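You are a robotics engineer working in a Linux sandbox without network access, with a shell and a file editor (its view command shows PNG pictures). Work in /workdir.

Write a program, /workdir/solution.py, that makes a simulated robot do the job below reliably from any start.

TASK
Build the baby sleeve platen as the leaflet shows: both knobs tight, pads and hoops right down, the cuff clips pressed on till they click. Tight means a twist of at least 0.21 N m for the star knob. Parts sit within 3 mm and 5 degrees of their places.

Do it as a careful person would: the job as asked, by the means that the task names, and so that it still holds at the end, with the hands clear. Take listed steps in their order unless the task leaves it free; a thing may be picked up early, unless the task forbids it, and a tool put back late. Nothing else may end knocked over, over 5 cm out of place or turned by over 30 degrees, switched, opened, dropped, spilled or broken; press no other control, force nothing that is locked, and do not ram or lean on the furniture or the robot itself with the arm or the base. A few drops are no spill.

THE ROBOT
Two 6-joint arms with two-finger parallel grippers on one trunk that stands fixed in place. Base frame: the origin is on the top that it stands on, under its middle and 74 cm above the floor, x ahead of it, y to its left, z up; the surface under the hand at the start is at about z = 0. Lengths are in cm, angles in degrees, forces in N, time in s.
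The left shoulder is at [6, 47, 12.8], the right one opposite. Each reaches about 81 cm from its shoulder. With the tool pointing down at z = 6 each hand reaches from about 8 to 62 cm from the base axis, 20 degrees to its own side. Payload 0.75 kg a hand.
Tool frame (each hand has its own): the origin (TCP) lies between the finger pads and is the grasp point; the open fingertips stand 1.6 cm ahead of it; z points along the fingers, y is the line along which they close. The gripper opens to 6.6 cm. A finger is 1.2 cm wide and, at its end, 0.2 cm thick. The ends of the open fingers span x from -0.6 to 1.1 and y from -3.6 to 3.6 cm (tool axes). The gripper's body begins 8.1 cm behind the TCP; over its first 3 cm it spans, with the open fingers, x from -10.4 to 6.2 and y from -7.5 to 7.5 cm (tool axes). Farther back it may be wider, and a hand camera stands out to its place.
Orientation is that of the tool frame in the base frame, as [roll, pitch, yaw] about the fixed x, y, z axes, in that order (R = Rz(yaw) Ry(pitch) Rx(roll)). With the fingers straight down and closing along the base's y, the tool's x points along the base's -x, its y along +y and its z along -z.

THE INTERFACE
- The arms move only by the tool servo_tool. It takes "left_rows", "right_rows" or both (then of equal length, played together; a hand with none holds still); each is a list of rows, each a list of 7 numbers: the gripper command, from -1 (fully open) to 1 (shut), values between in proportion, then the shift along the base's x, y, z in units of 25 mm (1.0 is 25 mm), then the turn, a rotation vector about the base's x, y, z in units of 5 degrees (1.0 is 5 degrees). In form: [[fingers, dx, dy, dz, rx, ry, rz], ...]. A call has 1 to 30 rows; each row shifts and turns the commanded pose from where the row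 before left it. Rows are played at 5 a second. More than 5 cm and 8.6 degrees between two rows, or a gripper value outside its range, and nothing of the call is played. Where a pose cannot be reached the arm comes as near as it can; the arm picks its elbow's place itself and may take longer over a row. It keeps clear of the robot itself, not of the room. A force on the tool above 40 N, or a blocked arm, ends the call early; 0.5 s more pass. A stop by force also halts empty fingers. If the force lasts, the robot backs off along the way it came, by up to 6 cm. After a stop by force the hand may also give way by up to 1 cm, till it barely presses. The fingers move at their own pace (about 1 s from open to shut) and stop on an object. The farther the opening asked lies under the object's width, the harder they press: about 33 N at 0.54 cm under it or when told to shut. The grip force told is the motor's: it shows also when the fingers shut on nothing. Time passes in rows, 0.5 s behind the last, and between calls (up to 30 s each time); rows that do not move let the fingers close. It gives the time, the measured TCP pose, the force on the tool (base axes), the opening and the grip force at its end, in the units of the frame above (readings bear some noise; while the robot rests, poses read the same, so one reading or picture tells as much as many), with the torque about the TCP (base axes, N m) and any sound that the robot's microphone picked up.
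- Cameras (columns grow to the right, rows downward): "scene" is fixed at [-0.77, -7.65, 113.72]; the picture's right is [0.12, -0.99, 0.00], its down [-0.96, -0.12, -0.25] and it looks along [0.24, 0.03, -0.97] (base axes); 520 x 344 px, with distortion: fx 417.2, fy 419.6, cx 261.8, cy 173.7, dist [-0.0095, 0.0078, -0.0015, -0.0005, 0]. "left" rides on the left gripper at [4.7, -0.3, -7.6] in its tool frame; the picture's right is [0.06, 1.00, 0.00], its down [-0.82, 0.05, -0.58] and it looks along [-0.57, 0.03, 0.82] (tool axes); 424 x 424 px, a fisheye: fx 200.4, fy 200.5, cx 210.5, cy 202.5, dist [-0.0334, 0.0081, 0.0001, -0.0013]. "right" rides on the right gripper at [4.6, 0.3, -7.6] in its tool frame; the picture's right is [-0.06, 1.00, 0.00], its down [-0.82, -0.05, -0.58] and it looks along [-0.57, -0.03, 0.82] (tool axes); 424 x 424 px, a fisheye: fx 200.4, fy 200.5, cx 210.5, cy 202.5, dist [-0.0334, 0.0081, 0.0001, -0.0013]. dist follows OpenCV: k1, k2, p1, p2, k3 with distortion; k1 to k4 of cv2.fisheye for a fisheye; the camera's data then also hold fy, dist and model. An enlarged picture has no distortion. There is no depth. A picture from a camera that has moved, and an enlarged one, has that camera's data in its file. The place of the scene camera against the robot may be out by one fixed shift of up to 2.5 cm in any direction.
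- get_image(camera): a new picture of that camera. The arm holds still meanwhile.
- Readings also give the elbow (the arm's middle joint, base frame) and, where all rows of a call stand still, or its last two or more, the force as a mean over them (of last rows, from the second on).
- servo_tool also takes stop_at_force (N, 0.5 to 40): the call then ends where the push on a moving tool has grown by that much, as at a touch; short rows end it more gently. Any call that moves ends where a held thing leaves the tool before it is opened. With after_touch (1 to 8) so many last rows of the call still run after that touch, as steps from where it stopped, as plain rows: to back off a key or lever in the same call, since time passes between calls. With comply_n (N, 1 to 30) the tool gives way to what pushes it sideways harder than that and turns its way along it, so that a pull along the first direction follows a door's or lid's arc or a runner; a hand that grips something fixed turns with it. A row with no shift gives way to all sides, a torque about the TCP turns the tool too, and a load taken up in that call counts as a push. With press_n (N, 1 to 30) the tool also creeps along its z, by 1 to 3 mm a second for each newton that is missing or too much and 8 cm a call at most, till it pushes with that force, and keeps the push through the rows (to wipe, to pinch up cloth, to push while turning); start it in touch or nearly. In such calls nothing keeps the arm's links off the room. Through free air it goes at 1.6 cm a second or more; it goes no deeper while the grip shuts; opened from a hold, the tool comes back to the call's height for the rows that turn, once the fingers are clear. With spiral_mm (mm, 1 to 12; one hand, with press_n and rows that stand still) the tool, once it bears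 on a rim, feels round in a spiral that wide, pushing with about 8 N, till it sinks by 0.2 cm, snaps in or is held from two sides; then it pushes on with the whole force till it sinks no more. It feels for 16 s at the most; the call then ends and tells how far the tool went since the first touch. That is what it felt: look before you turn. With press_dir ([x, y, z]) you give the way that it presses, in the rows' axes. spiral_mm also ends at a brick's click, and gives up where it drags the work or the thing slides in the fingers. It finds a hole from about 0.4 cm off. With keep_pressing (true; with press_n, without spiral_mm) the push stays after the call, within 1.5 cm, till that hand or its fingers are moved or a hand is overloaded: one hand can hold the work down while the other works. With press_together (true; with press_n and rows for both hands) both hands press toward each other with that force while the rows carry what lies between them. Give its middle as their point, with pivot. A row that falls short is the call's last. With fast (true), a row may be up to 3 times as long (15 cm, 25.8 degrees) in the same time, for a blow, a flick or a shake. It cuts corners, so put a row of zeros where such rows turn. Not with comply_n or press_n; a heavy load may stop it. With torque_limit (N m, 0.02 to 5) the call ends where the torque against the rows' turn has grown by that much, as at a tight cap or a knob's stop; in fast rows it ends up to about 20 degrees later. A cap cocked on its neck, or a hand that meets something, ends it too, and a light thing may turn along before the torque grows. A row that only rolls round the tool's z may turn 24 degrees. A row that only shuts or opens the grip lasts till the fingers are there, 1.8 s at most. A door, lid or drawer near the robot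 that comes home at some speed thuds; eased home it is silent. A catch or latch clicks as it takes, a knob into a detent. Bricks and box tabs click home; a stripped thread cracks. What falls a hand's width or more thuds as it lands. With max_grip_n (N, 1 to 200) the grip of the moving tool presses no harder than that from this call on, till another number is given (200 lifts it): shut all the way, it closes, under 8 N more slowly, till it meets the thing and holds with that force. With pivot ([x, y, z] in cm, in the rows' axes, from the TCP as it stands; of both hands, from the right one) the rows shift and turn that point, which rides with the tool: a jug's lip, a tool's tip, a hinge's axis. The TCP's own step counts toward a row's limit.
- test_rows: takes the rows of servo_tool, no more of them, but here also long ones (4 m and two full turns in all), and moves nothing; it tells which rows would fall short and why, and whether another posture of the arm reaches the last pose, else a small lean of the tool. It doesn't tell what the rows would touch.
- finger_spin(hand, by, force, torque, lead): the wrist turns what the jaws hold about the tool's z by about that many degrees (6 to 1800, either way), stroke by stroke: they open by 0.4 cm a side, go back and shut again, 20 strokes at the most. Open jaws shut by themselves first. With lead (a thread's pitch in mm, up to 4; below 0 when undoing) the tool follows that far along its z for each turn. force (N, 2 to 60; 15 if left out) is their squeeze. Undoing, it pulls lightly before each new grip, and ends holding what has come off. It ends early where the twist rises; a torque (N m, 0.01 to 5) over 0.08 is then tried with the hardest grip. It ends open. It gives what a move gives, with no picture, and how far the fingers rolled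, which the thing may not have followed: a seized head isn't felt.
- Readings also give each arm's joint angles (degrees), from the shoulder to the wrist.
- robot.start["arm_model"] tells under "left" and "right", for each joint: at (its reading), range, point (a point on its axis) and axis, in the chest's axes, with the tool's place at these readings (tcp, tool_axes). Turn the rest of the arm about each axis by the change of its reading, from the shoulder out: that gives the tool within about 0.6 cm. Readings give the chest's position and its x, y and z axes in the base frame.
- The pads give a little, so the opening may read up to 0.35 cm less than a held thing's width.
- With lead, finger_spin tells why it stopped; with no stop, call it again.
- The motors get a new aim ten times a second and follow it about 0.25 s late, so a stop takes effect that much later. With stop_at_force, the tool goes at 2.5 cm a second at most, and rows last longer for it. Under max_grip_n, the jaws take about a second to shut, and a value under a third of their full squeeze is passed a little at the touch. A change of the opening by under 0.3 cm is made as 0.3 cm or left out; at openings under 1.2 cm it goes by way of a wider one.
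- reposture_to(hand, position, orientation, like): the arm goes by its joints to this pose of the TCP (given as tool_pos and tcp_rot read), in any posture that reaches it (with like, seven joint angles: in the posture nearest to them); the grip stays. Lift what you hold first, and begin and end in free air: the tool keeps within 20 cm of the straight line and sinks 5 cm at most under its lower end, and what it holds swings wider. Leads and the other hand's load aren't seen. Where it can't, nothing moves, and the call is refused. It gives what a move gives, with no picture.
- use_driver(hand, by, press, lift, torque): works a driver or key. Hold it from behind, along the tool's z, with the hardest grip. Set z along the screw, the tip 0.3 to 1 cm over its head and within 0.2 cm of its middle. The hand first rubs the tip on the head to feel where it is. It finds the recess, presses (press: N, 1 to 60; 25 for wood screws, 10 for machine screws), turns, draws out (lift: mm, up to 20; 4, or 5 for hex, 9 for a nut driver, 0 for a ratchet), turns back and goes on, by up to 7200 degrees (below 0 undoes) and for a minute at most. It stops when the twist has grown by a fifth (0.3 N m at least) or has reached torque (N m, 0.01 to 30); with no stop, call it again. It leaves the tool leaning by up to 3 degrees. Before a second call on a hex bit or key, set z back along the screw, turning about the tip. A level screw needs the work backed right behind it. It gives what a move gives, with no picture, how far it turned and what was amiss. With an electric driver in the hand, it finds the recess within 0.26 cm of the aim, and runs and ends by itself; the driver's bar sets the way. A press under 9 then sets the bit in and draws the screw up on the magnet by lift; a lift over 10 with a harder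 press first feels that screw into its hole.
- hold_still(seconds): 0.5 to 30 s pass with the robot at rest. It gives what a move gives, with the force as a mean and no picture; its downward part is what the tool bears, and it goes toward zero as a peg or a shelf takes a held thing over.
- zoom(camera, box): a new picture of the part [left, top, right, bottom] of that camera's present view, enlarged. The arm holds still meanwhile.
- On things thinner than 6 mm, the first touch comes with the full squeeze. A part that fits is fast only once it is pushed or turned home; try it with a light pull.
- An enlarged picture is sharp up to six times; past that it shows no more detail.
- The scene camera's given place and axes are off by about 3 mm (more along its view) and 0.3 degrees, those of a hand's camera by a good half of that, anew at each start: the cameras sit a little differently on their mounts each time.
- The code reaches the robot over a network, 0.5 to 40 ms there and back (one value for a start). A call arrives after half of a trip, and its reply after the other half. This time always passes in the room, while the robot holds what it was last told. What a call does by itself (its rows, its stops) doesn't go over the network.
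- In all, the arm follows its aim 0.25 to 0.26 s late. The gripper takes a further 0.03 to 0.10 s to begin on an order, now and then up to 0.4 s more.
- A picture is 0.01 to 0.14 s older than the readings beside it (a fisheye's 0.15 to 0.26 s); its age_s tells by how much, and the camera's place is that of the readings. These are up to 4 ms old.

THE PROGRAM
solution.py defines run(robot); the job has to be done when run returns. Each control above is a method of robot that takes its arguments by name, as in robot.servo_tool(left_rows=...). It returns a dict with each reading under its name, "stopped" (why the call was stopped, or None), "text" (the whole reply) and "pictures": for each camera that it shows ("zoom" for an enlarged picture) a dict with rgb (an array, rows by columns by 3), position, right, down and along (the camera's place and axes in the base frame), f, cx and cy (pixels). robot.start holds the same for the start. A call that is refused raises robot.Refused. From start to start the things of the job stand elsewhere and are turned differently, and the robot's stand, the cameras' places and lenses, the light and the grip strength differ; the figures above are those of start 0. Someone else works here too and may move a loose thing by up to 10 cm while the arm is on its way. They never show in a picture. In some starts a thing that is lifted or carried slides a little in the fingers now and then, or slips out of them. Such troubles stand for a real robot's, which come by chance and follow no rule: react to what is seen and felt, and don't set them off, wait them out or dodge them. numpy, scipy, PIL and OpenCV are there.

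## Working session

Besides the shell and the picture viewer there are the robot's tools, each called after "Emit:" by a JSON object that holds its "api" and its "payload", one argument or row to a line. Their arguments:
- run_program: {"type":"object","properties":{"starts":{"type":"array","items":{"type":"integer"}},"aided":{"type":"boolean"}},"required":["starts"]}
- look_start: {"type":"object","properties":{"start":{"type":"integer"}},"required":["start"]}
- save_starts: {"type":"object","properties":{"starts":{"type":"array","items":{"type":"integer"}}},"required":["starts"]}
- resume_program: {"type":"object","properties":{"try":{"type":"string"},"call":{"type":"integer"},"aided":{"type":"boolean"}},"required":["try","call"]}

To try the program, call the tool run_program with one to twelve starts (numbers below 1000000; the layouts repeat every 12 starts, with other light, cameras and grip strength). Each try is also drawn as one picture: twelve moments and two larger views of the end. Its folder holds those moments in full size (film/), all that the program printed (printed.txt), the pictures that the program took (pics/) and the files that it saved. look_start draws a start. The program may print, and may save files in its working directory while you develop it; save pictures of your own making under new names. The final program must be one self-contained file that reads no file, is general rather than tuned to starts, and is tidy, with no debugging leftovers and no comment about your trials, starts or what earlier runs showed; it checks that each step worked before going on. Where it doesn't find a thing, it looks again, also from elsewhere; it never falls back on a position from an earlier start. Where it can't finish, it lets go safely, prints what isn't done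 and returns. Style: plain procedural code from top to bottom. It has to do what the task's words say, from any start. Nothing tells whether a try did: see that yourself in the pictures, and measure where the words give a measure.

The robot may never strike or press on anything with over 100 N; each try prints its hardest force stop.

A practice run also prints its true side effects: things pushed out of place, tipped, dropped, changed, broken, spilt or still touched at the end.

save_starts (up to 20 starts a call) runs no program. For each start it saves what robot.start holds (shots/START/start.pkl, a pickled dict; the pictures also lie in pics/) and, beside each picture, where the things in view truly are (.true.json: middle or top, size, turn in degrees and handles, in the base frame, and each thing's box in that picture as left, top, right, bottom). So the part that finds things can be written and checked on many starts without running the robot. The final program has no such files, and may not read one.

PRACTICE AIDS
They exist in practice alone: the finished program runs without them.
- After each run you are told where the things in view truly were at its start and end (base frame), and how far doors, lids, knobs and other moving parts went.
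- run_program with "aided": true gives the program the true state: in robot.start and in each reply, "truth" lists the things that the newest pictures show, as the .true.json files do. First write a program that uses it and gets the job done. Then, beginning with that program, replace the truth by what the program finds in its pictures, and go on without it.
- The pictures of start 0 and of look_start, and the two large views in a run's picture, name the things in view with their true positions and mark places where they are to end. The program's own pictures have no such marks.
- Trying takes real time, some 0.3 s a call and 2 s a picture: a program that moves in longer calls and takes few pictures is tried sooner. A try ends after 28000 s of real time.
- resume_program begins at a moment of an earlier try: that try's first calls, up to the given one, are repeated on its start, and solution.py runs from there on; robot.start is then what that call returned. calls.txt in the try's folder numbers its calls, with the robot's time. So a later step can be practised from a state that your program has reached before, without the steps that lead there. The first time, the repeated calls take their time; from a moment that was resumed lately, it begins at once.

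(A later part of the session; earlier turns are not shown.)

```bash
cd /workdir; cat src/70_act.py
```

```text
# ---------------------------------------------------------------- taking and putting down

def key_points(part, T):
    return apply(T, np.vstack([middle(part['kind']), RULES[part['kind']]['keys']]))


def holding(hand):
    load = arms[hand]['load']
    return load is not None and abs(now[hand + '_grip_width'] - load['width']) < 0.6


def check_load(hand, pics):
    kind = arms[hand]['load']['kind']
    if not holding(hand):
        raise Trouble('the %s slipped out of the fingers' % kind)
    if not measure_load(hand, pics):
        raise Trouble("can't make out the %s in the fingers" % kind)


def load_points(hand):
    part = arms[hand]['load']
    return key_points(part, tool(hand) @ part['grip'])


def rise(robot, hand, height):
    """Lift the tool straight up; where it can't go so, by the shoulder alone."""
    goal = raised(tool(hand), height)
    if leeway(hand, solve(hand, goal)) > -2:
        stopped = shift(robot, hand, goal)
    else:
        angle = np.degrees(height / size((goal[:3, 3] - arms[hand]['shoulder'])[:2]))
        stopped = drive(robot, hand, [joints(hand) - [0, angle, 0, 0, 0, 0]], 2.0)
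    if stopped:
        raise Trouble(stopped)


def close_in(robot, hand, part, S, opening):
    """Bring the fingers down to the pose S on a part, looking on the way.  Gives the part's pose as seen."""
    kind = part['kind']
    set_fingers(robot, hand, opening)
    travel(robot, hand, solve(hand, raised(part['pose'] @ S, OVER)))
    top = apply(part['pose'], SHAPES[kind]['hull'])[:, 2].max()
    hover = top + 1.2 - apply(part['pose'] @ S, FINGERTIP)[2]
    for stage in range(3):
        view = look(robot, hand, [apply(part['pose'], middle(kind))])
        seen = measure(hand, view, part, afresh=stage == 0)
        if seen is None and not in_platen(part):
            seen = find_again(view, part)
        elif seen is None and (view['platen'] is None or kind == 'base'):
            raise Displaced('the platen is not where it was')
        elif seen is None:
            part.update(dict(tries=part['tries'] + 1) if part['fast'] else dict(seat=None, pose=None))
        if seen is None:
            raise Trouble('the %s is not where it was' % kind)
        if stage == 0:
            steer(robot, hand, raised(seen @ S, hover), FINGERTIP, 0.15)
        elif stage == 1:
            steer(robot, hand, seen @ S, FINGERTIP, 0.08, stop_at_force=20)
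    print('  closed in', gap(seen @ S, tool(hand)).round(2))  # dev
    if size(gap(seen @ S, tool(hand))[:3]) > 0.55:
        raise Trouble("the hand can't get to the %s" % kind)
    return seen


def rake(robot, hand, plan):
    """Draw a part along the table.  It has to be looked for afterwards."""
    part, way, touch = plan['part'], plan['rake'], plan['touch']
    behind = pose(*-way['run_up'] * way['direction']) @ touch
    seen = close_in(robot, hand, part, behind, way['gape'])
    part['pose'] = None
    if not way['run_up'] and abs(set_fingers(robot, hand, 0) - way['width']) > 0.3:
        raise Trouble('the fingers missed the %s' % part['kind'])
    for length in [*np.linspace(0, plan['length'], int(plan['length']) + 2), plan['length']]:
        station, drag = seen @ raked(way, length), np.multiply(now[hand + '_wrist_force'], (1, 1, 0))
        if size(drag) > 25 or drive(robot, hand, [solve(hand, station @ touch)], 0.6, force=-drag):
            raise Trouble("the %s won't slide" % part['kind'])
        print('  raked', gap(station @ touch, tool(hand)).round(2), now[hand + '_wrist_force'], now[hand + '_grip_width'])  # dev
    if way['run_up']:
        shift(robot, hand, station @ behind)
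    else:
        drive(robot, hand, [joints(hand)])
        set_fingers(robot, hand, way['gape'])
    rise(robot, hand, OVER)


def grasp(robot, hand, part, way, seen):
    """Shut the fingers on a part that is seen between them.  They centre it and square it up."""
    x, _, z, _, pitch, _ = gap(np.eye(4), inv(tool(hand)) @ seen @ way['pose'])
    grip = pose(x, 0, z, pitch=pitch) @ inv(way['pose'])
    part.update({'grip': grip, 'gripped': grip, 'first grip': grip, 'width': way['width']})
    width = set_fingers(robot, hand, 0)
    print('  width', width, now[hand + '_finger_force'])  # dev
    if abs(width - way['width']) > 0.5:
        raise Trouble('the fingers missed the %s' % part['kind'])


def pick(robot, hand, part, way):
    """Take a loose part by this hold, and lift it."""
    grasp(robot, hand, part, way, close_in(robot, hand, part, way['pose'], way['gape']))
    if part['kind'] == 'riser' and part['source'] is not None and abs(now[hand + '_grip_width'] + 0.03 - way['width']) > 0.11:
        part['pose'] = rolled_over(part, part['pose']) if way['width'] < RISER else part['pose'] @ inv(ON_SIDE)
        raise Trouble('the riser lies another way round')
    arms[hand]['load'], part['source'] = part, part['pose'][:3, 3]
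    rise(robot, hand, OVER)
    if way['builds']:
        check_load(hand, photograph(robot, hand, load_points(hand)))


def let_go(robot, hand):
    """Open the fingers a little, and lift them clear; if one is under the part, draw them out first."""
    set_fingers(robot, hand, now[hand + '_grip_width'] + 1.0)
    arms[hand]['load'] = None
    if abs(tool(hand)[2, 1]) > 0.5:
        shift(robot, hand, tool(hand) @ pose(z=-3), 0.6)
    rise(robot, hand, 5)
    set_fingers(robot, hand, OPEN)


def lower(robot, hand, goal, limit=7.0, step=0.9, wobble=0.0):
    """Take the tool down to the goal in short steps, or till it bears on something."""
    for _ in range(int(gap(goal, tool(hand))[2] / step) + 4):
        left = gap(goal, tool(hand))[2]
        if left < 0.08:
            break
        stopped = shift(robot, hand, raised(goal, max(left - step, -0.05)), 0.05 if wobble else 0.5, touch=3.5, wobble=wobble, rest=0)
        print('    lower', gap(goal, tool(hand)).round(2), now[hand + '_wrist_force'], stopped)  # dev
        if stopped or push(hand) > limit:
            break


def press(robot, hand, force):
    """Push straight down with the fingertips from where they bear, and ease off again.  Tells whether something clicked."""
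    clicked = False
    for share in (0.35, 0.55, 0.7, 0.85, 1, 1):
        if share > 0.6 or force > 15:
            drive(robot, hand, [joints(hand)], 0.2, force=(0, 0, -share * force), rest=2)
            print('    press', tool(hand)[:3, 3].round(2), end='')  # dev
            show(hand)  # dev
            if clicked:
                break
            clicked = 'snap' in now['text'] or 'click' in now['text']
    drive(robot, hand, [joints(hand)], 0.2, force=(0, 0, -0.5), rest=2)
    return clicked or 'snap' in now['text']


def put_down(robot, hand, place):
    """Set what the hand holds down on the table.  A part that has tipped in the fingers tips back as it meets the top."""
    part = arms[hand]['load']
    travel(robot, hand, solve(hand, raised(place @ inv(part['first grip']), OVER)))
    view = look(robot, hand, load_points(hand))
    if not holding(hand):
        raise Trouble('the %s slipped out of the fingers' % part['kind'])
    level = measure_load(hand, view['pics']) and size(gap(part['grip'], part['first grip'])[3:]) < 8
    goal = view['left_over'] @ place @ inv(part['grip' if level else 'first grip'])
    steer(robot, hand, raised(goal, 1.0), within=0.3)
    lower(robot, hand, raised(goal, -0.6), 8, 0.4)
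    part['pose'] = place if place is part['pose'] else laid(part['kind'], place)
    let_go(robot, hand)


# ---------------------------------------------------------------- building in

FINE = (0.3, 0.15, 0.08, 0.05)
GRAZE = 0.2             # edges that pass so near to something are taken to be hidden
PRESSES = dict(hoop=12, clip=30)        # N; the other parts get 6
TWIST = 0.36            # N m as read, with the wrist's own friction in it
LEAST_TWIST = 0.31      # will do where the fingers keep slipping on the knob
NUDGES = ((0, 0), (0, 0), (0.18, 0), (-0.18, 0), (0, 0.18), (0, -0.18))      # where to try when a part won't go on


def guides(kind, T):
    return apply(raised(T, RULES[kind]['entry']), RULES[kind]['keys'])


def best_view(hand, kind, seat, near, tried):
    """The tool pose beside near, and away from the tried ones, from which the camera tells most about the seat's guides."""
    support = support_of(kind, seat)
    shape, T, solids = SHAPES[support['kind']], seat_pose(kind, seat), placed(solids_of(resting(support)), pose(), GRAZE)
    poses = np.array([pose(*turn([0, 0, heading(T)]) @ step) @ near for step in lattice((-6, 6, -6, 6, 0, 3), 3)])
    q = solve(hand, poses)
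    poses = poses[(leeway(hand, q) > 1) & (clearance(hand, q, obstacles(hand), tool_balls(hand)) > 1.5)]
    costs = []
    for P in poses:
        pic = dict(arms[hand]['lens'])
        stamp(hand, [pic], P)
        blockers = np.concatenate([pic['robot'], solids, load_solids(hand, P), placed(shape['solids'], support['pose'], -0.03)])
        _, points, uv, normal = seen_edges(pic, shape, support['pose'], blockers)
        variance = 0
        for guide in guides(kind, T):
            rows = edge_rows(pic, points, uv, normal, guide)[1]
            variance += np.trace(np.linalg.inv(np.linalg.inv(spread(0.3, 0.3, 0.2, 0.5, 0.5, 1.5)) + rows.T @ rows / 3)[:2, :2])
        repeats = sum(size(gap(P, before)[:3]) < 2 for before in tried)
        costs.append(variance / len(RULES[kind]['keys']) + (0.007 * size(gap(near, P)[:3])) ** 2 + 0.01 * repeats)
    print('  view', len(poses) and (gap(near, poses[np.argmin(costs)])[:2].round(1), np.sqrt(min(costs)).round(2)))  # dev
    return poses[np.argmin(costs)] if costs else near


def fit_seat(hand, pics, some, known, expected, doubt, reaches):
    """A seat's pose as these parts of the platen show it in the pictures, and its covariance; as expected if they don't."""
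    blockers = np.concatenate([placed(solids_of(resting(*some)), expected @ inv(known), GRAZE), load_solids(hand, tool(hand))])
    bodies = bodies_of(some, known) if len(some) > 1 else [(group_of(some, known), np.zeros((6, 6)))]
    seen, found, share, count, _ = fit_bodies(pics, bodies, expected, doubt, blockers, reaches)
    record('support', hand, pics, [(group_of(some, known), seen)], blockers)  # dev
    print('  support', len(some), gap(expected, seen).round(2), round(share, 2), count, np.sqrt(np.diag(found)).round(2))  # dev
    return (seen, found) if share > 0.5 and count > 25 else (expected, doubt)


def seat_in_view(hand, view, kind, seat, *but):
    """A seat's pose in a view that shows the platen, and its covariance: by the whole platen, then by the seat's guides."""
    known = seat_pose(kind, seat)
    seen, doubt = fit_seat(hand, view['pics'], list(filter(in_platen, resting(*but))), known, view['platen'] @ known,
                           spread(0.2, 0.2, 0.15, 0.5, 0.5, 0.8), FINE[:3])
    play = spread(0.06, 0.15 if RULES[kind]['on'] == 'bed' else 0.06, 0.04, 0.2, 0.2, 0.5, axes=seen)
    return fit_seat(hand, view['pics'], [support_of(kind, seat)], known, seen, doubt + play, FINE if RULES[kind]['on'] == 'bed' else FINE[1:])


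def sight_seat(robot, hand, kind, seat, tried):
    """Look at a seat from where it shows best.  Gives its pose as seen, and the covariance."""
    part = arms[hand]['load']
    for _ in range(3):
        known = seat_pose(kind, seat)
        tried.append(best_view(hand, kind, seat, raised(known, RULES[kind]['entry'] + 3.5) @ inv(part['grip']), tried))
        travel(robot, hand, solve(hand, tried[-1]))
        view = look(robot, hand, [*guides(kind, known), *load_points(hand)])
        check_load(hand, view['pics'])
        if view['platen'] is not None:
            return seat_in_view(hand, view, kind, seat)
    raise Displaced("can't make out the seat of the %s" % kind)


def sight_again(robot, hand, seat, seen, doubt):
    """Look at the held part and its seat once more, after a short move.  Gives the seat's pose and covariance."""
    part = arms[hand]['load']
    kind = part['kind']
    pics = photograph(robot, hand, [*guides(kind, seen), *load_points(hand)])
    check_load(hand, pics)
    doubt = doubt + spread(0.04, 0.04, 0.04, 0.1, 0.1, 0.1)
    return fit_seat(hand, pics, [support_of(kind, seat)], seat_pose(kind, seat), seen, doubt, FINE[1:])


def misfit(kind, state):
    """How far a part's keys lie beside their guides at most, and how high the highest is, given its pose on the seat."""
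    keys = RULES[kind]['keys']
    off = apply(state, keys) - keys
    print('  state', off.round(2).tolist(), gap(np.eye(4), state)[3:].round(1))  # dev
    return np.linalg.norm(off[:, :2], axis=1).max(), off[:, 2].max()


def on_guides(kind, state):
    """Whether a part with this pose on its seat has been taken by its guides."""
    beside, above = misfit(kind, state)
    return beside < 0.4 and above < 0.6 * RULES[kind]['entry'] + 0.6 * (kind in ('knob', 'clip'))


def slide_on(robot, hand, seat):
    """Lower the held part onto its guides."""
    part = arms[hand]['load']
    kind = part['kind']
    rule, tried = RULES[kind], []
    for nudge in NUDGES:
        seen, doubt = sight_seat(robot, hand, kind, seat, tried)
        steer(robot, hand, raised(seen, rule['entry'] + 1.3) @ inv(part['grip']), within=0.3)
        seen, doubt = sight_again(robot, hand, seat, seen, 2 * doubt)
        aim, lead = seen @ pose(*nudge), apply(part['grip'], rule['lead'])
        steer(robot, hand, raised(aim, rule['entry'] + 0.3) @ inv(part['grip']), lead, 0.1)
        drive(robot, hand, [trimmed(hand, raised(aim, rule['entry'] - 0.22) @ inv(part['grip']), lead)], 0.005, touch=3.5, wobble=0.22)
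        print('    entered', (apply(tool(hand), lead) - apply(raised(aim, rule['entry']), rule['lead'])).round(2), now[hand + '_wrist_force'])  # dev
        unsettle(0.1)
        for height in rule['stages']:
            lower(robot, hand, raised(aim, height) @ inv(part['grip']), wobble=0.16)
            seen, doubt = sight_again(robot, hand, seat, seen, doubt)
            beside, above = misfit(kind, inv(seen) @ tool(hand) @ part['grip'])
            if beside > 0.45 or above > height + rule['slack']:
                break
        else:
            return
        rise(robot, hand, rule['entry'] + 2 - min(above, rule['entry']))
    raise Trouble("the %s won't go onto its seat" % kind)


def both_sides(hand, T):
    """Joints for two looks at a thing at T, from either side of where the hand is."""
    for side in (1, -1):
        steps = side * np.array([(0, 5, 0), (3, 4, 0), (-3, 4, 0), (0, 3, 0), (4, 0, 0), (0, 0, 0)])
        q = solve(hand, np.array([pose(*T[:3, :3] @ step) @ tool(hand) for step in steps]))
        good = (leeway(hand, q) > 1) & (clearance(hand, q, obstacles(hand), tool_balls(hand)) > 1.5)
        yield q[np.r_[good[:-1], True].argmax()]


def inspect(robot, hand, part):
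    """Look at a built-in part from two sides.  Tells whether it is right down; if it is off its guides, it counts as loose."""
    kind, seat, pics = part['kind'], part['seat'], []
    for q in list(both_sides(hand, part['pose'])):
        travel(robot, hand, q)
        view = look(robot, hand, key_points(part, part['pose']))
        if view['platen'] is not None:
            onto_seat = inv(seat_in_view(hand, view, kind, seat, part)[0])
            pics += [carried_over(pic, onto_seat) for pic in view['pics']]
    if not pics:
        raise Displaced('the platen is not where it was')
    known = seat_pose(kind, seat)
    state, share = fit_part(pics, kind, inv(known) @ part['pose'], spread(0.3, 0.3, 0.4, 3, 3, 10), solids_of(resting(part), inv(known)))
    record('inspect', hand, pics, [([(kind, pose())], state)], solids_of(resting(part), inv(known)))  # dev
    if share < 0.5:
        return False
    beside, above = misfit(kind, state)
    if not part['fast'] and not on_guides(kind, state):
        part.update(seat=None, pose=known @ state)
    elif kind == 'knob':
        part['seat'] = seat @ pose(yaw=heading(state))
    return beside < 0.25 and above < 0.18


def free_roll(hand):
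    """The least and the greatest roll of the wrist that the tool can go to from where it is."""
    q = np.tile(joints(hand), (57, 1))
    q[:, 5] = np.linspace(-168, 168, len(q))
    solids = np.concatenate([solids_of([p for p in resting() if p['seat'] is None and p['kind'] != 'base']), trunk_solids()])
    blocked = q[clearance(hand, q, solids, gripper_balls(4.0)) < 1, 5] - joints(hand)[5]
    return (max(joints(hand)[5] + blocked[blocked < 0].max(initial=-999) + 6, -168),
            min(joints(hand)[5] + blocked[blocked > 0].min(initial=999) - 6, 168))


def stroke(robot, hand, greatest):
    """Turn the gripped knob till the wrist has this roll.  Tells whether it began to bind on the way."""
    stopped = roll(robot, hand, max(greatest - joints(hand)[5], 0), 5, torque_limit=0.16)
    print('  stroke', joints(hand)[5].round(), tool(hand)[:3, 3].round(2), now[hand + '_wrist_force'], now[hand + '_ft_torque'], bool(stopped))  # dev
    if stopped and 'torque' not in stopped:
        raise Displaced(stopped)
    return bool(stopped)


def tighten(robot, hand):
    """Turn a knob that binds on in small steps.  Gives the greatest twist that it has borne."""
    twists, most = [0, 0], 0
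    while len(twists) < 26 and most < TWIST:
        if roll(robot, hand, 0.9, 1, rest=2):
            raise Displaced(now['stopped'])
        twists.append(now[hand + '_ft_torque'][2])
        most = max(most, np.mean(twists[-3:]))
    print('  twists', twists, round(most, 3))  # dev
    return most


def regrip(robot, hand, part, least):
    """Let go of the knob, turn the wrist back towards this roll, and grip the knob anew."""
    way, knob = HOLDS['knob'][0], tool(hand) @ part['grip']
    set_fingers(robot, hand, 4.2)
    if roll(robot, hand, -72 * ((joints(hand)[5] - least - 20) // 72), 15):
        raise Displaced(now['stopped'])
    knob = min(alike('knob', knob), key=lambda S: size(gap(S @ way['pose'], tool(hand))[3:]))
    pics = photograph(robot, hand, [apply(knob, middle('knob'))])
    seen, share = fit_part(pics, 'knob', knob, spread(0.3, 0.3, 0.1, 1, 1, 10), NO_SOLIDS)
    record('knob', hand, pics, [([('knob', pose())], seen)])  # dev
    print('  knob', gap(knob, seen).round(2), round(share, 2), seen[:3, 3].round(2))  # dev
    truths(robot, hand, 'knob')  # dev
    if share < 0.5:
        raise Trouble("can't make out the knob on its stud")
    steer(robot, hand, pose(*seen[:3, 3], heading(seen)) @ way['pose'], within=0.1)
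    grasp(robot, hand, part, way, seen)


def screw_down(robot, hand, part):
    """Turn a knob that is gripped on its stud down, stroke by stroke, and then tight with a new grip."""
    binds = False
    wanted = TWIST
    for _ in range(24):
        least, greatest = free_roll(hand)
        drive(robot, hand, [joints(hand)], 0.2, force=(0, 0, -8), rest=0)
        twist = tighten(robot, hand) if binds else 0
        binds = twist > 0.16 if binds else stroke(robot, hand, greatest)
        drive(robot, hand, [joints(hand)], 0.2, force=(0, 0, -0.5))
        unsettle(0.15)
        if twist >= wanted:
            return
        if twist:
            wanted = max(wanted - 0.02, LEAST_TWIST)
        regrip(robot, hand, part, least)
    raise Trouble("the knob won't get tight")


def drive_home(robot, hand, part):
    """Screw or press home a built-in part that the fingers hold or bear on; then let go, and look at it."""
    kind = part['kind']
    part['tries'] += 1
    unsettle(0.15)
    if kind == 'knob':
        screw_down(robot, hand, part)
        part['fast'] = True
    else:
        part['fast'] |= press(robot, hand, PRESSES.get(kind, 6)) and kind == 'clip'
    let_go(robot, hand)
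    part['home'] = inspect(robot, hand, part) and (part['fast'] or kind != 'clip')
    truths(robot, hand, part['kind'])  # dev


def build_in(robot, hand, seat):
    """Put the held part on its seat, and drive it home."""
    part = arms[hand]['load']
    slide_on(robot, hand, seat)
    part.update(seat=seat, pose=seat_pose(part['kind'], seat), sway=0.0, home=False, tries=0)
    arms[hand]['load'] = None
    checkpoint(part['kind'] + ' on', hand=hand)  # dev
    drive_home(robot, hand, part)


def fasten(robot, hand, part, way):
    """Go to a built-in part that isn't home yet, and drive it home."""
    if way['width']:
        grasp(robot, hand, part, way, close_in(robot, hand, part, way['pose'], way['gape']))
    else:
        seen = close_in(robot, hand, part, pose(z=0.4) @ way['pose'], way['gape'])
        lower(robot, hand, raised(seen @ way['pose'], -0.2), step=0.3)
    drive_home(robot, hand, part)
```

```bash
cd /workdir; cat src/80_job.py; cat dev/hook.py | head -60
```

```text
# ---------------------------------------------------------------- the job

KIT = dict(base=1, leaflet=1, bed=2, hoop=2, riser=2, bar=1, pad=2, knob=2, clip=2)
PATIENCE = 30           # so many steps may go wrong before the job is given up
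STEPS = 70              # and so many may be taken in all


def set_up(robot):
    now.update(robot.start)
    parts[:] = [dict(kind=kind, pose=None, seat=None, sway=0.0, fast=False, home=False, tries=0, moves=0, source=None)
                for kind, count in KIT.items() for _ in range(count)]
    scene.update(eye=np.array(now['pictures']['scene']['position']), lift=None, sides=[-53.0, 53.0])
    gains.clear()
    setbacks.clear()
    forget_errors()
    for hand in HANDS:
        set_up_arm(hand)
    find_sides(balanced(now['pictures']['scene'], white_gains(now['pictures']['scene']['rgb'])))


def carry_out(robot, plan):
    hand, part = plan['hand'], plan['part']
    print('PLAN', part['kind'], hand, plan['hold'], plan.get('final'), plan.get('target', pose())[:3, 3].round(1), round(plan['cost'], 1), 't', now['t'])  # dev
    make_ready(robot, hand)
    arms[hand]['busy'] = True
    part['moves'] += 1
    if 'rake' in plan:
        rake(robot, hand, plan)
    elif 'way' in plan:
        fasten(robot, hand, part, plan['way'])
    else:
        pick(robot, hand, part, HOLDS[part['kind']][plan['hold']])
        checkpoint(part['kind'] + ' held', hand=hand, target=plan['target'])  # dev
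        if plan['final']:
            build_in(robot, hand, plan['target'])
        else:
            put_down(robot, hand, plan['target'])
    arms[hand]['busy'] = False


def draw_back(robot):
    """Lift a hand whose step went wrong off the work.  It keeps a loose part that it still holds."""
    for hand in HANDS:
        part = arms[hand]['load']
        if part is not None and not holding(hand):
            part.update(pose=None, seat=None)
        if arms[hand]['busy'] and (part is None or part['pose'] is None or in_platen(part)):
            let_go(robot, hand)
        elif arms[hand]['busy']:
            rise(robot, hand, max(OVER - apply(tool(hand) @ part['grip'], SHAPES[part['kind']]['hull'])[:, 2].min(), 2))
        arms[hand]['busy'] = False


def empty_hands(robot):
    """Put down what the hands hold: where it is easiest, or else where it came from."""
    for hand in HANDS:
        part = arms[hand]['load']
        if part is not None:
            arms[hand]['busy'] = True
            places = [part['pose'], *free_places(part, the('base')['pose'])]
            poses = np.array(places) @ inv(part['first grip'])
            costs = pose_costs(hand, poses, round(part['width'] + 1, 1), fixed_solids(part))
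            costs[0] += 20 * perched(part)
            put_down(robot, hand, places[np.argmin(costs + np.linalg.norm(poses[:, :3, 3] - tool(hand)[:3, 3], axis=1) / 8)])
            arms[hand]['busy'] = False


def next_kind():
    return next((kind for kind in ORDER if free_seats(kind) or not all(map(finished, built(kind)))), None)


def take_stock(robot, lacking):
    """Look for parts if more than lacking are missing, or one that is needed now; then empty the hands."""
    kind = next_kind()
    if len(missing()) > lacking or (free_seats(kind) and not loose(kind)) or the('base')['pose'] is None:
        search(robot)
    if the('base')['pose'] is None:
        raise Trouble("can't find the base")
    for hand in HANDS:
        if not arms[hand]['calibrated']:
            make_ready(robot, hand)
    empty_hands(robot)


def doubt_perch(part):
    """A part on the platen that the fingers failed to get may have been mistaken: it has to be looked for anew."""
    if part['pose'] is not None and not carried(part) and not in_platen(part) and perched(part):
        part['pose'] = None


def work(robot):
    """Take step after step.  After one that went wrong, look again and plan anew."""
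    troubles, lacking, displaced = 0, 0, False
    for _ in range(STEPS):
        plan, kind = None, next_kind()
        if kind is None or troubles >= PATIENCE:
            return
        try:
            checkpoint(kind)  # dev
            draw_back(robot)
            if displaced:
                displaced = False
                for hand in HANDS:
                    park(robot, hand)
                move_platen(None)
            take_stock(robot, lacking)
            lacking = len(missing())
            plan = plan_move(kind)
            if plan['cost'] == np.inf:
                raise Trouble("can't find a way to go on with the %s" % kind)
            carry_out(robot, plan)
        except (Trouble, robot.Refused) as trouble:
            print('Trying again:', trouble)
            truths(robot, '', plan['part']['kind'] if plan and 'part' in plan else '')  # dev
            displaced = isinstance(trouble, Displaced)
            troubles += 1 if plan is None or plan['cost'] < np.inf else 5
            if plan and plan['cost'] < np.inf:
                key = plan['part']['kind'], plan['hand'], plan['hold']
                setbacks[key] = 2 * setbacks.get(key, 0) + 1
                doubt_perch(plan['part'])


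def stand_clear(robot):
    """Put down what is still held, and draw both arms in."""
    for step in (draw_back, empty_hands, draw_back, *[functools.partial(park, hand=hand) for hand in HANDS]):
        try:
            step(robot)
        except (Trouble, robot.Refused) as trouble:
            print('While clearing the hands:', trouble)


def run(robot):
    set_up(robot)
    work(robot)
    stand_clear(robot)
    for kind in ORDER:
        left = len(RULES[kind]['seats']) - sum(part['home'] for part in built(kind))
        if left:
            print('Not done: %d of the %ss, not built in or not seen to be home' % (left, kind))


# ---- dev hooks
import pickle, time
np.set_printoptions(suppress=True, precision=2, linewidth=200)
LOG = []
SAVE_PICS = True


def draw_fit(p, fits, blockers=(), sc=1.5, reach=.1):
    im = cv2.resize(p['rgb'][:, :, ::-1], None, fx=sc, fy=sc, interpolation=cv2.INTER_CUBIC)
    solids = np.concatenate([p['robot'], np.reshape(blockers, (-1, 6, 4))] + [placed(SHAPES[k]['solids'], T @ S, -.03) for shapes, T in fits for k, S in shapes])
    for shapes, T in fits:
        for k, S in shapes:
            i, pt, uv, n = seen_edges(p, SHAPES[k], T @ S, solids)
            i, f, n, s, ok = match_edges(p, SHAPES[k], T @ S, solids, reach)
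            good = ok & (np.linalg.norm(f - uv, axis=1) < np.hypot(.8, .035 * s))
            for u, g in zip(uv, good):
                cv2.circle(im, (int(((u[0] + .5) * sc - .5) * 16), int(((u[1] + .5) * sc - .5) * 16)), 12, (0, 255, 255) if g else (255, 0, 255), -1, cv2.LINE_AA, 4)
    return im


def record(what, hand, pics, fits, blockers=(), **kw):
    n = len(LOG)
    LOG.append(dict(what=what, hand=hand, fits=fits, blockers=blockers, t=now['t'], truth=now.get('truth'), **kw,
                    pics=[{k: v for k, v in p.items() if k != 'img'} for p in pics] if SAVE_PICS else None))
    print('    [rec %d t=%.0f cpu=%.0f]' % (n, now['t'], time.process_time()))


def save():
    pickle.dump(dict(marks=MARKS, log=LOG, gains=gains, arms=arms, belief=belief, parts=parts), open('log.pkl', 'wb'))


import copy, base64, zlib
CALLS = [0]
MARKS = []
STOP_AFTER, STOP_AT = 9999, None


class Stop(Exception):
    pass


class Counted:
    def __init__(self, robot):
        self.robot, self.start, self.Refused = robot, robot.start, robot.Refused

    def __getattr__(self, name):
        def call(**kw):
            CALLS[0] += 1
            return getattr(self.robot, name)(**kw)
        return call


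def checkpoint(name, **extra):
    A = {h: dict(a, lens={k: (v.shape if k == 'rgb' else v) for k, v in a['lens'].items()}) for h, a in arms.items()}
    MARKS.append((name, CALLS[0], pickle.dumps(dict(arms=A, belief=belief, parts=parts, gains=gains, scene=scene, extra=extra, calls=CALLS[0],
                                                    now={k: v for k, v in now.items() if k != 'pictures'}))))
    print('  MARK', len(MARKS) - 1, name, 'call', CALLS[0])
    if len(MARKS) > STOP_AFTER or name == STOP_AT:
```

```bash
cd /workdir; cp -r src dev/src_ctx13a; cat > dev/wrap.py <<'EOF'
# automatic wrap of long lines at bracketed break points; prints those it can't do
import io,tokenize,glob,ast,sys
L=120
def attempt(lines,i):
    src=''.join(lines);toks=list(tokenize.generate_tokens(io.StringIO(src).readline))
    stack=[];cands=[]
    for k,t in enumerate(toks):
        if t.start[0]>i+1:break
        if t.start[0]==i+1 and stack and t.type!=tokenize.COMMENT and t.type!=tokenize.NL:
            prev=toks[k-1]
            if prev.start[0]==i+1:
                w=None
                if t.string=='for':w=0
                elif prev.string==',':w=1
                elif t.string in('if','or','and','else'):w=1.5
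                elif t.string in('+',) and prev.end[1]<t.start[1]:w=2.5
                if w is not None:cands.append((len(stack)*3+w,t.start[1],stack[-1]))
        if t.type==tokenize.OP and t.string in '([{':stack.append(t.end[1])
        elif t.type==tokenize.OP and t.string in ')]}':stack.pop()
    line=lines[i].rstrip('\n');ok=[]
    for w,c,ind in cands:
        a,b=line[:c].rstrip(),' '*ind+line[c:]
        if len(a)<=L and len(b)<=L:ok.append((w-c/200,a,b))
    return min(ok)[1:] if ok else None
for f in sorted(glob.glob('src/*.py')):
    lines=open(f).readlines();old=ast.dump(ast.parse(''.join(lines)));i=0
    while i<len(lines):
        s=lines[i].rstrip('\n')
        if len(s)>L and not s.endswith('# dev'):
            r=None
            if '"""' not in s and '#' not in s:r=attempt(lines,i)
            if r:
                print('OK ',f[4:6],'\n'+r[0]+'\n'+r[1]);lines[i:i+1]=[r[0]+'\n',r[1]+'\n']
            else:print('NO ',f[4:6],'\n'+s)
        i+=1
    assert ast.dump(ast.parse(''.join(lines)))==old
    if len(sys.argv)>1:open(f,'w').write(''.join(lines))
EOF
python3 dev/wrap.py
```

```text
NO  10 
STEM = np.array([placed(block(-0.72, 0.72, -0.3, 0.3, 0, 1.0), pose(yaw=yaw)) for yaw in (0, 45, 90, 135)])     # a knob's, of brass
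OK  10 
                             circle(1.7, 0, RISER, 0.37)], [(-9.5, 9.5, -1.4, 1.4, 0, RISER)], rests=[ON_SIDE],
                   sheen=0.27),
OK  10 
                  rests=[*[pose(1.4, 0, 1.25, pitch=-81.5) @ pose(yaw=spin) for spin in (0, 24, 48)],
                         pose(z=2.3, roll=180)], symmetry=5,
OK  10 
                               *[line((x, 0, 0), (x, 9.65, 26.5), SHEET, (x / 21, 0, 0), FACE, 1.0)
                                 for x in (21, -21)]],
OK  20 
        return np.maximum(neutral * np.maximum(ramp(rgb[..., 1], 105, 80), 0.6 * ramp(rgb[..., 1], 200, 160)),
                          ramp(rgb.max(-1), 65, 50))
OK  20 
    rest = max((S for rest in SHAPES[kind]['rests'] for S in alike(kind, rest)),
               key=lambda R: round(R[2, :3] @ T[2, :3], 6))
OK  20 
    return np.mean(seen & ~hidden(pic['position'], points,
                                  np.concatenate([pic['robot'], placed(blockers, pose(), -0.1)])))
OK  20 
        plane = centre + lattice((-reach, reach, -reach, reach, 0, 0), reach / 24) @ [across, np.cross(along, across),
                                                                                      along]
OK  20 
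            counts = ~hidden(pic['position'], plane,
                             pic['robot']) & (inside | ~hidden(pic['position'], beyond, blockers))
OK  20 
    turns = [pose(yaw=yaw) @ rest for rest in distinct_rests(kind)
             for yaw in np.arange(0, 360 / shape['symmetry'], step)]
OK  20 
        score = np.prod([cv2.filter2D(m, -1, w, borderType=cv2.BORDER_REPLICATE)
                         for m, w in zip(maps, stencil(kind, T))], 0)
OK  20 
        tries = [fit_pose(near, [(kind, pose())], S, doubt, taken, (1.2, 0.6, 0.3, 0.15, 0.1))
                 for S in variants(kind, T)]
OK  20 
        if share > (0.5 if kind == 'leaflet' or cover > 0.8
                    else 0.65) and number > 20 and shown > 0.6 and not overlap(kind, T, taken):
NO  30 
    """Take the tool to T in free air, and correct it till the point is within so many cm or the tool meets something."""
OK  40 
    return [part
            for part in parts if part['pose'] is not None and not carried(part) and all(part is not p for p in but)]
OK  40 
    return support_of(part['kind'],
                      part['seat']) if part['seat'] is not None and RULES[part['kind']]['on'] == 'bed' else part
OK  40 
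        part['pose'] = None if T is None else seat_pose(part['kind'], part['seat']) @ pose(*pivot,
                                                                                           part['sway']) @ pose(*-pivot)
OK  40 
    for box in ((-2.5, 2.5, -7.5, 7.5, -11, -7.6), (5.9, 5.9, -1.2, 1.2, -9.6, -7.4),
                (-10.7, -5, -2.5, 2.5, -10.3, -10.3),
OK  40 
    on_tool, as_read = (np.einsum('nij,pj->npi', S[:, :3, :3], balls[:, :3]) + S[:, None, :3, 3]
                        for S in (T, forward(hand, q)))
OK  40 
    off_foot = np.maximum(np.linalg.norm(as_read[..., :2] - arms[hand]['shoulder'][:2], axis=2) - FOOT[0],
                          as_read[..., 2] - FOOT[1])
OK  50 
         *[pose(0.36, 0, 1.2, pitch=way * pitch) @ pose(-0.36, 0, -1.2) for pitch in (7, 14, 22, 30, 40, 50)
           for way in (1, -1)]]
OK  50 
            if in_view(pic, uv).all() and not hidden(pic['position'], points,
                                                     np.concatenate([pic['robot'], blockers])).any():
OK  50 
                holes[end] += min(np.linalg.norm(hole - top.mean(0), axis=1).mean() / (size(top.mean(0)) + 10),
                                  0.4) - 0.15
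OK  50 
    fits = [fit_pose(pics, [(kind, pose())], expected @ S, doubt, blockers, (0.9, 0.5, 0.25, 0.12, 0.07))
            for S in starts]
OK  50 
    if share < 0.55 or (afresh and kind in COVERED and part['seat'] is None
                        and coverage(pics, kind, T, blockers) < COVERED[kind]):
NO  50 
    """The ways in which a part may be turned when it lies on something or leans against it, in groups that look alike."""
OK  50 
    tilts += [pose(pitch=way * angle, roll=side) for angle in (7, 14, 21, 28) for way in (1, -1)
              for side in (-20, 0, 20)]
NO  50 
    """Look for a part on the platen or against it, in pictures from several sides.  If it is on a seat, it counts as built in."""
OK  50 
        q = np.array([stance + [arms[hand]['side'] * swing, 0, 0, 0, 0, 0] for stance in STANCES[:2]
                      for swing in (0, 15, -30, -60)])
OK  60 
    holds += [hold(5.2, apply(pose(0, 0, 0.8, yaw, pitch), (0, 0, -0.3)), yaw, pitch, 1.0, builds=False)
              for yaw, pitch in slants]
OK  60 
            holds.append(hold(2.46, apply(pose(yaw=yaw), (-0.3 * sine, 0, 1.8 + 0.75 * sine ** 2)), yaw, pitch, 3.0,
                              builds=False))
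OK  60 
                  hoop=pushes(0, 1.3, 4.9),
                  **{kind: [way for way in HOLDS[kind] if way['builds']] for kind in ('knob', 'clip')})
OK  60 
        touches = [pose(x, y, 3.7, yaw, pitch, 180) @ pose(-0.36) for yaw in range(0, 360, 30)
                   for pitch in (0, 20, -20, 40, -40)]
OK  60 
    return dict(seats=seats, on=on, entry=entry, keys=np.c_[keys, np.zeros(len(keys))], stages=stages, slack=slack,
                lead=(lead, 0, 0))
OK  60 
    riser=seat_rule([pose(STUD_X - 8, y, PLATE) for y in ROWS], 'base', STUD_TOP - PLATE, [(8, 0), (1.7, 0)],
                    (4.5, 3.1, 0), lead=8),
OK  60 
    bed=seat_rule([pose(BED_X, y, DECK) for y in ROWS], 'base', STUD_TOP - DECK, [(BED_HOLE, 0), (5.3, 0)], (1.5, 0),
                  lead=BED_HOLE),
OK  60 
    bar=seat_rule([pose(STUD_X, 0, DECK + BED, 90)], 'base', STUD_TOP - DECK - BED, [(ROW_Y, 0), (-ROW_Y, 0)],
                  (1.2, 0)),
OK  60 
    knob=seat_rule([pose(STUD_X, y, DECK + BED + BAR) for y in ROWS], 'base', STUD_TOP - DECK - BED - BAR, [(0, 0)],
                   (0.55,), 0.3),
OK  60 
    pad=seat_rule([pose(BED_X + POCKET_X, y, DECK + FLOOR) for y in ROWS], 'bed', RIM - FLOOR, [(6, 0), (-6, 0)],
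                  (0.05,), 0.35),
OK  60 
    hoop=seat_rule([pose(BED_X + POCKET_X, y, DECK + BED) for y in ROWS], 'bed', RIM - BED + 0.3, [(7, 0), (-7, 0)],
                   (0,)),
OK  60 
        room = np.min([clearance(hand, q[good], solids, balls, table=False),
                       clearance(hand, over[good], solids, balls) - 1,
OK  60 
        costs[good] = np.where(room > 0.2, 3 * ramp(room, 1.5, 0) + 4 * ramp(free[good], 8, 0) ** 2 + stretch / 25,
                               np.inf)
OK  60 
    return hold_costs(part['kind'], part['pose'], fixed_solids(part, *beneath),
                      solids_of(beneath))[0] + 3 * ramp(camera_side, -0.45, -0.75)
OK  60 
    solids = np.concatenate([solids_of(others),
                             solids_of([the('leaflet')] if the('leaflet')['pose'] is not None else []), trunk_solids()])
OK  60 
    return hold_costs(kind, alike(kind, raised(site @ seat, RULES[kind]['stages'][-1])), solids, solids_of([support]),
                      building=True)
OK  60 
    return np.array([placed(block(-16.5, 10.75, -7.7, 7.7, -1, 8), site),
                     placed(block(-10.75, 10.75, -7.5, 7.5, -1, 8), the('base')['pose'])])
NO  60 
    """The poses in which a part that is taken at T can be let go: upright, as it lay, or on an edge from which it falls upright."""
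OK  60 
    room = np.array([np.minimum(distances(hull, solids), inside_sides(hull) - 2).min(-1)
                     for hull in hulls_at(kind, poses)])
OK  60 
    for (way, ends,
         verdict), hand in itertools.product(zip(RAKES[kind], ends.reshape(-1, len(lengths), 4, 4), verdicts), HANDS):
OK  60 
        last = pose_costs(hand, (ends[:, None] @ way['touches']).reshape(-1, 4, 4), way['gape'],
                          solids).reshape(len(ends), -1)
OK  60 
        plans.append(dict(cost=total.min() + setbacks.get((kind, hand, 'rake'), 0), part=part, hand=hand, hold='rake',
                          rake=way,
NO  60 
    """For each of an array of poses of the base, the cost of the seat that is hardest to reach, and of beds near the trunk."""
OK  60 
    beneath = [p for p in resting() if in_platen(p)
               and (p['seat'] is None or abs(p['seat'][1, 3] - part['seat'][1, 3]) < 6)]
OK  60 
    return cheapest(dict(cost=pose_costs(hand, (part['pose'] @ way['pose'])[None], way['gape'], fixed_solids(*beneath),
                                         solids_of(beneath))[0]
OK  60 
                         + way['cost'] + setbacks.get((kind, hand, ('fasten', k)), 0), part=part, hand=hand,
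                         hold=('fasten', k), way=way)
OK  70 
    if part['kind'] == 'riser' and part['source'] is not None and abs(now[hand + '_grip_width']
                                                                      + 0.03 - way['width']) > 0.11:
OK  70 
        stopped = shift(robot, hand, raised(goal, max(left - step, -0.05)), 0.05 if wobble else 0.5, touch=3.5,
                        wobble=wobble, rest=0)
NO  70 
    """Push straight down with the fingertips from where they bear, and ease off again.  Tells whether something clicked."""
NO  70 
    """Set what the hand holds down on the table.  A part that has tipped in the fingers tips back as it meets the top."""
NO  70 
    """The tool pose beside near, and away from the tried ones, from which the camera tells most about the seat's guides."""
OK  70 
    shape, T, solids = SHAPES[support['kind']], seat_pose(kind, seat), placed(solids_of(resting(support)), pose(),
                                                                              GRAZE)
OK  70 
        blockers = np.concatenate([pic['robot'], solids, load_solids(hand, P),
                                   placed(shape['solids'], support['pose'], -0.03)])
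OK  70 
            variance += np.trace(np.linalg.inv(np.linalg.inv(spread(0.3, 0.3, 0.2, 0.5, 0.5, 1.5))
                                               + rows.T @ rows / 3)[:2, :2])
NO  70 
    """A seat's pose as these parts of the platen show it in the pictures, and its covariance; as expected if they don't."""
OK  70 
    blockers = np.concatenate([placed(solids_of(resting(*some)), expected @ inv(known), GRAZE),
                               load_solids(hand, tool(hand))])
NO  70 
    """A seat's pose in a view that shows the platen, and its covariance: by the whole platen, then by the seat's guides."""
OK  70 
    return fit_seat(hand, view['pics'], [support_of(kind, seat)], known, seen, doubt + play,
                    FINE if RULES[kind]['on'] == 'bed' else FINE[1:])
NO  70 
    """How far a part's keys lie beside their guides at most, and how high the highest is, given its pose on the seat."""
OK  70 
        drive(robot, hand, [trimmed(hand, raised(aim, rule['entry'] - 0.22) @ inv(part['grip']), lead)], 0.005,
              touch=3.5, wobble=0.22)
NO  70 
    """Look at a built-in part from two sides.  Tells whether it is right down; if it is off its guides, it counts as loose."""
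OK  70 
    state, share = fit_part(pics, kind, inv(known) @ part['pose'], spread(0.3, 0.3, 0.4, 3, 3, 10),
                            solids_of(resting(part), inv(known)))
OK  70 
    solids = np.concatenate([solids_of([p for p in resting() if p['seat'] is None and p['kind'] != 'base']),
                             trunk_solids()])
OK  80 
            put_down(robot, hand,
                     places[np.argmin(costs + np.linalg.norm(poses[:, :3, 3] - tool(hand)[:3, 3], axis=1) / 8)])
```

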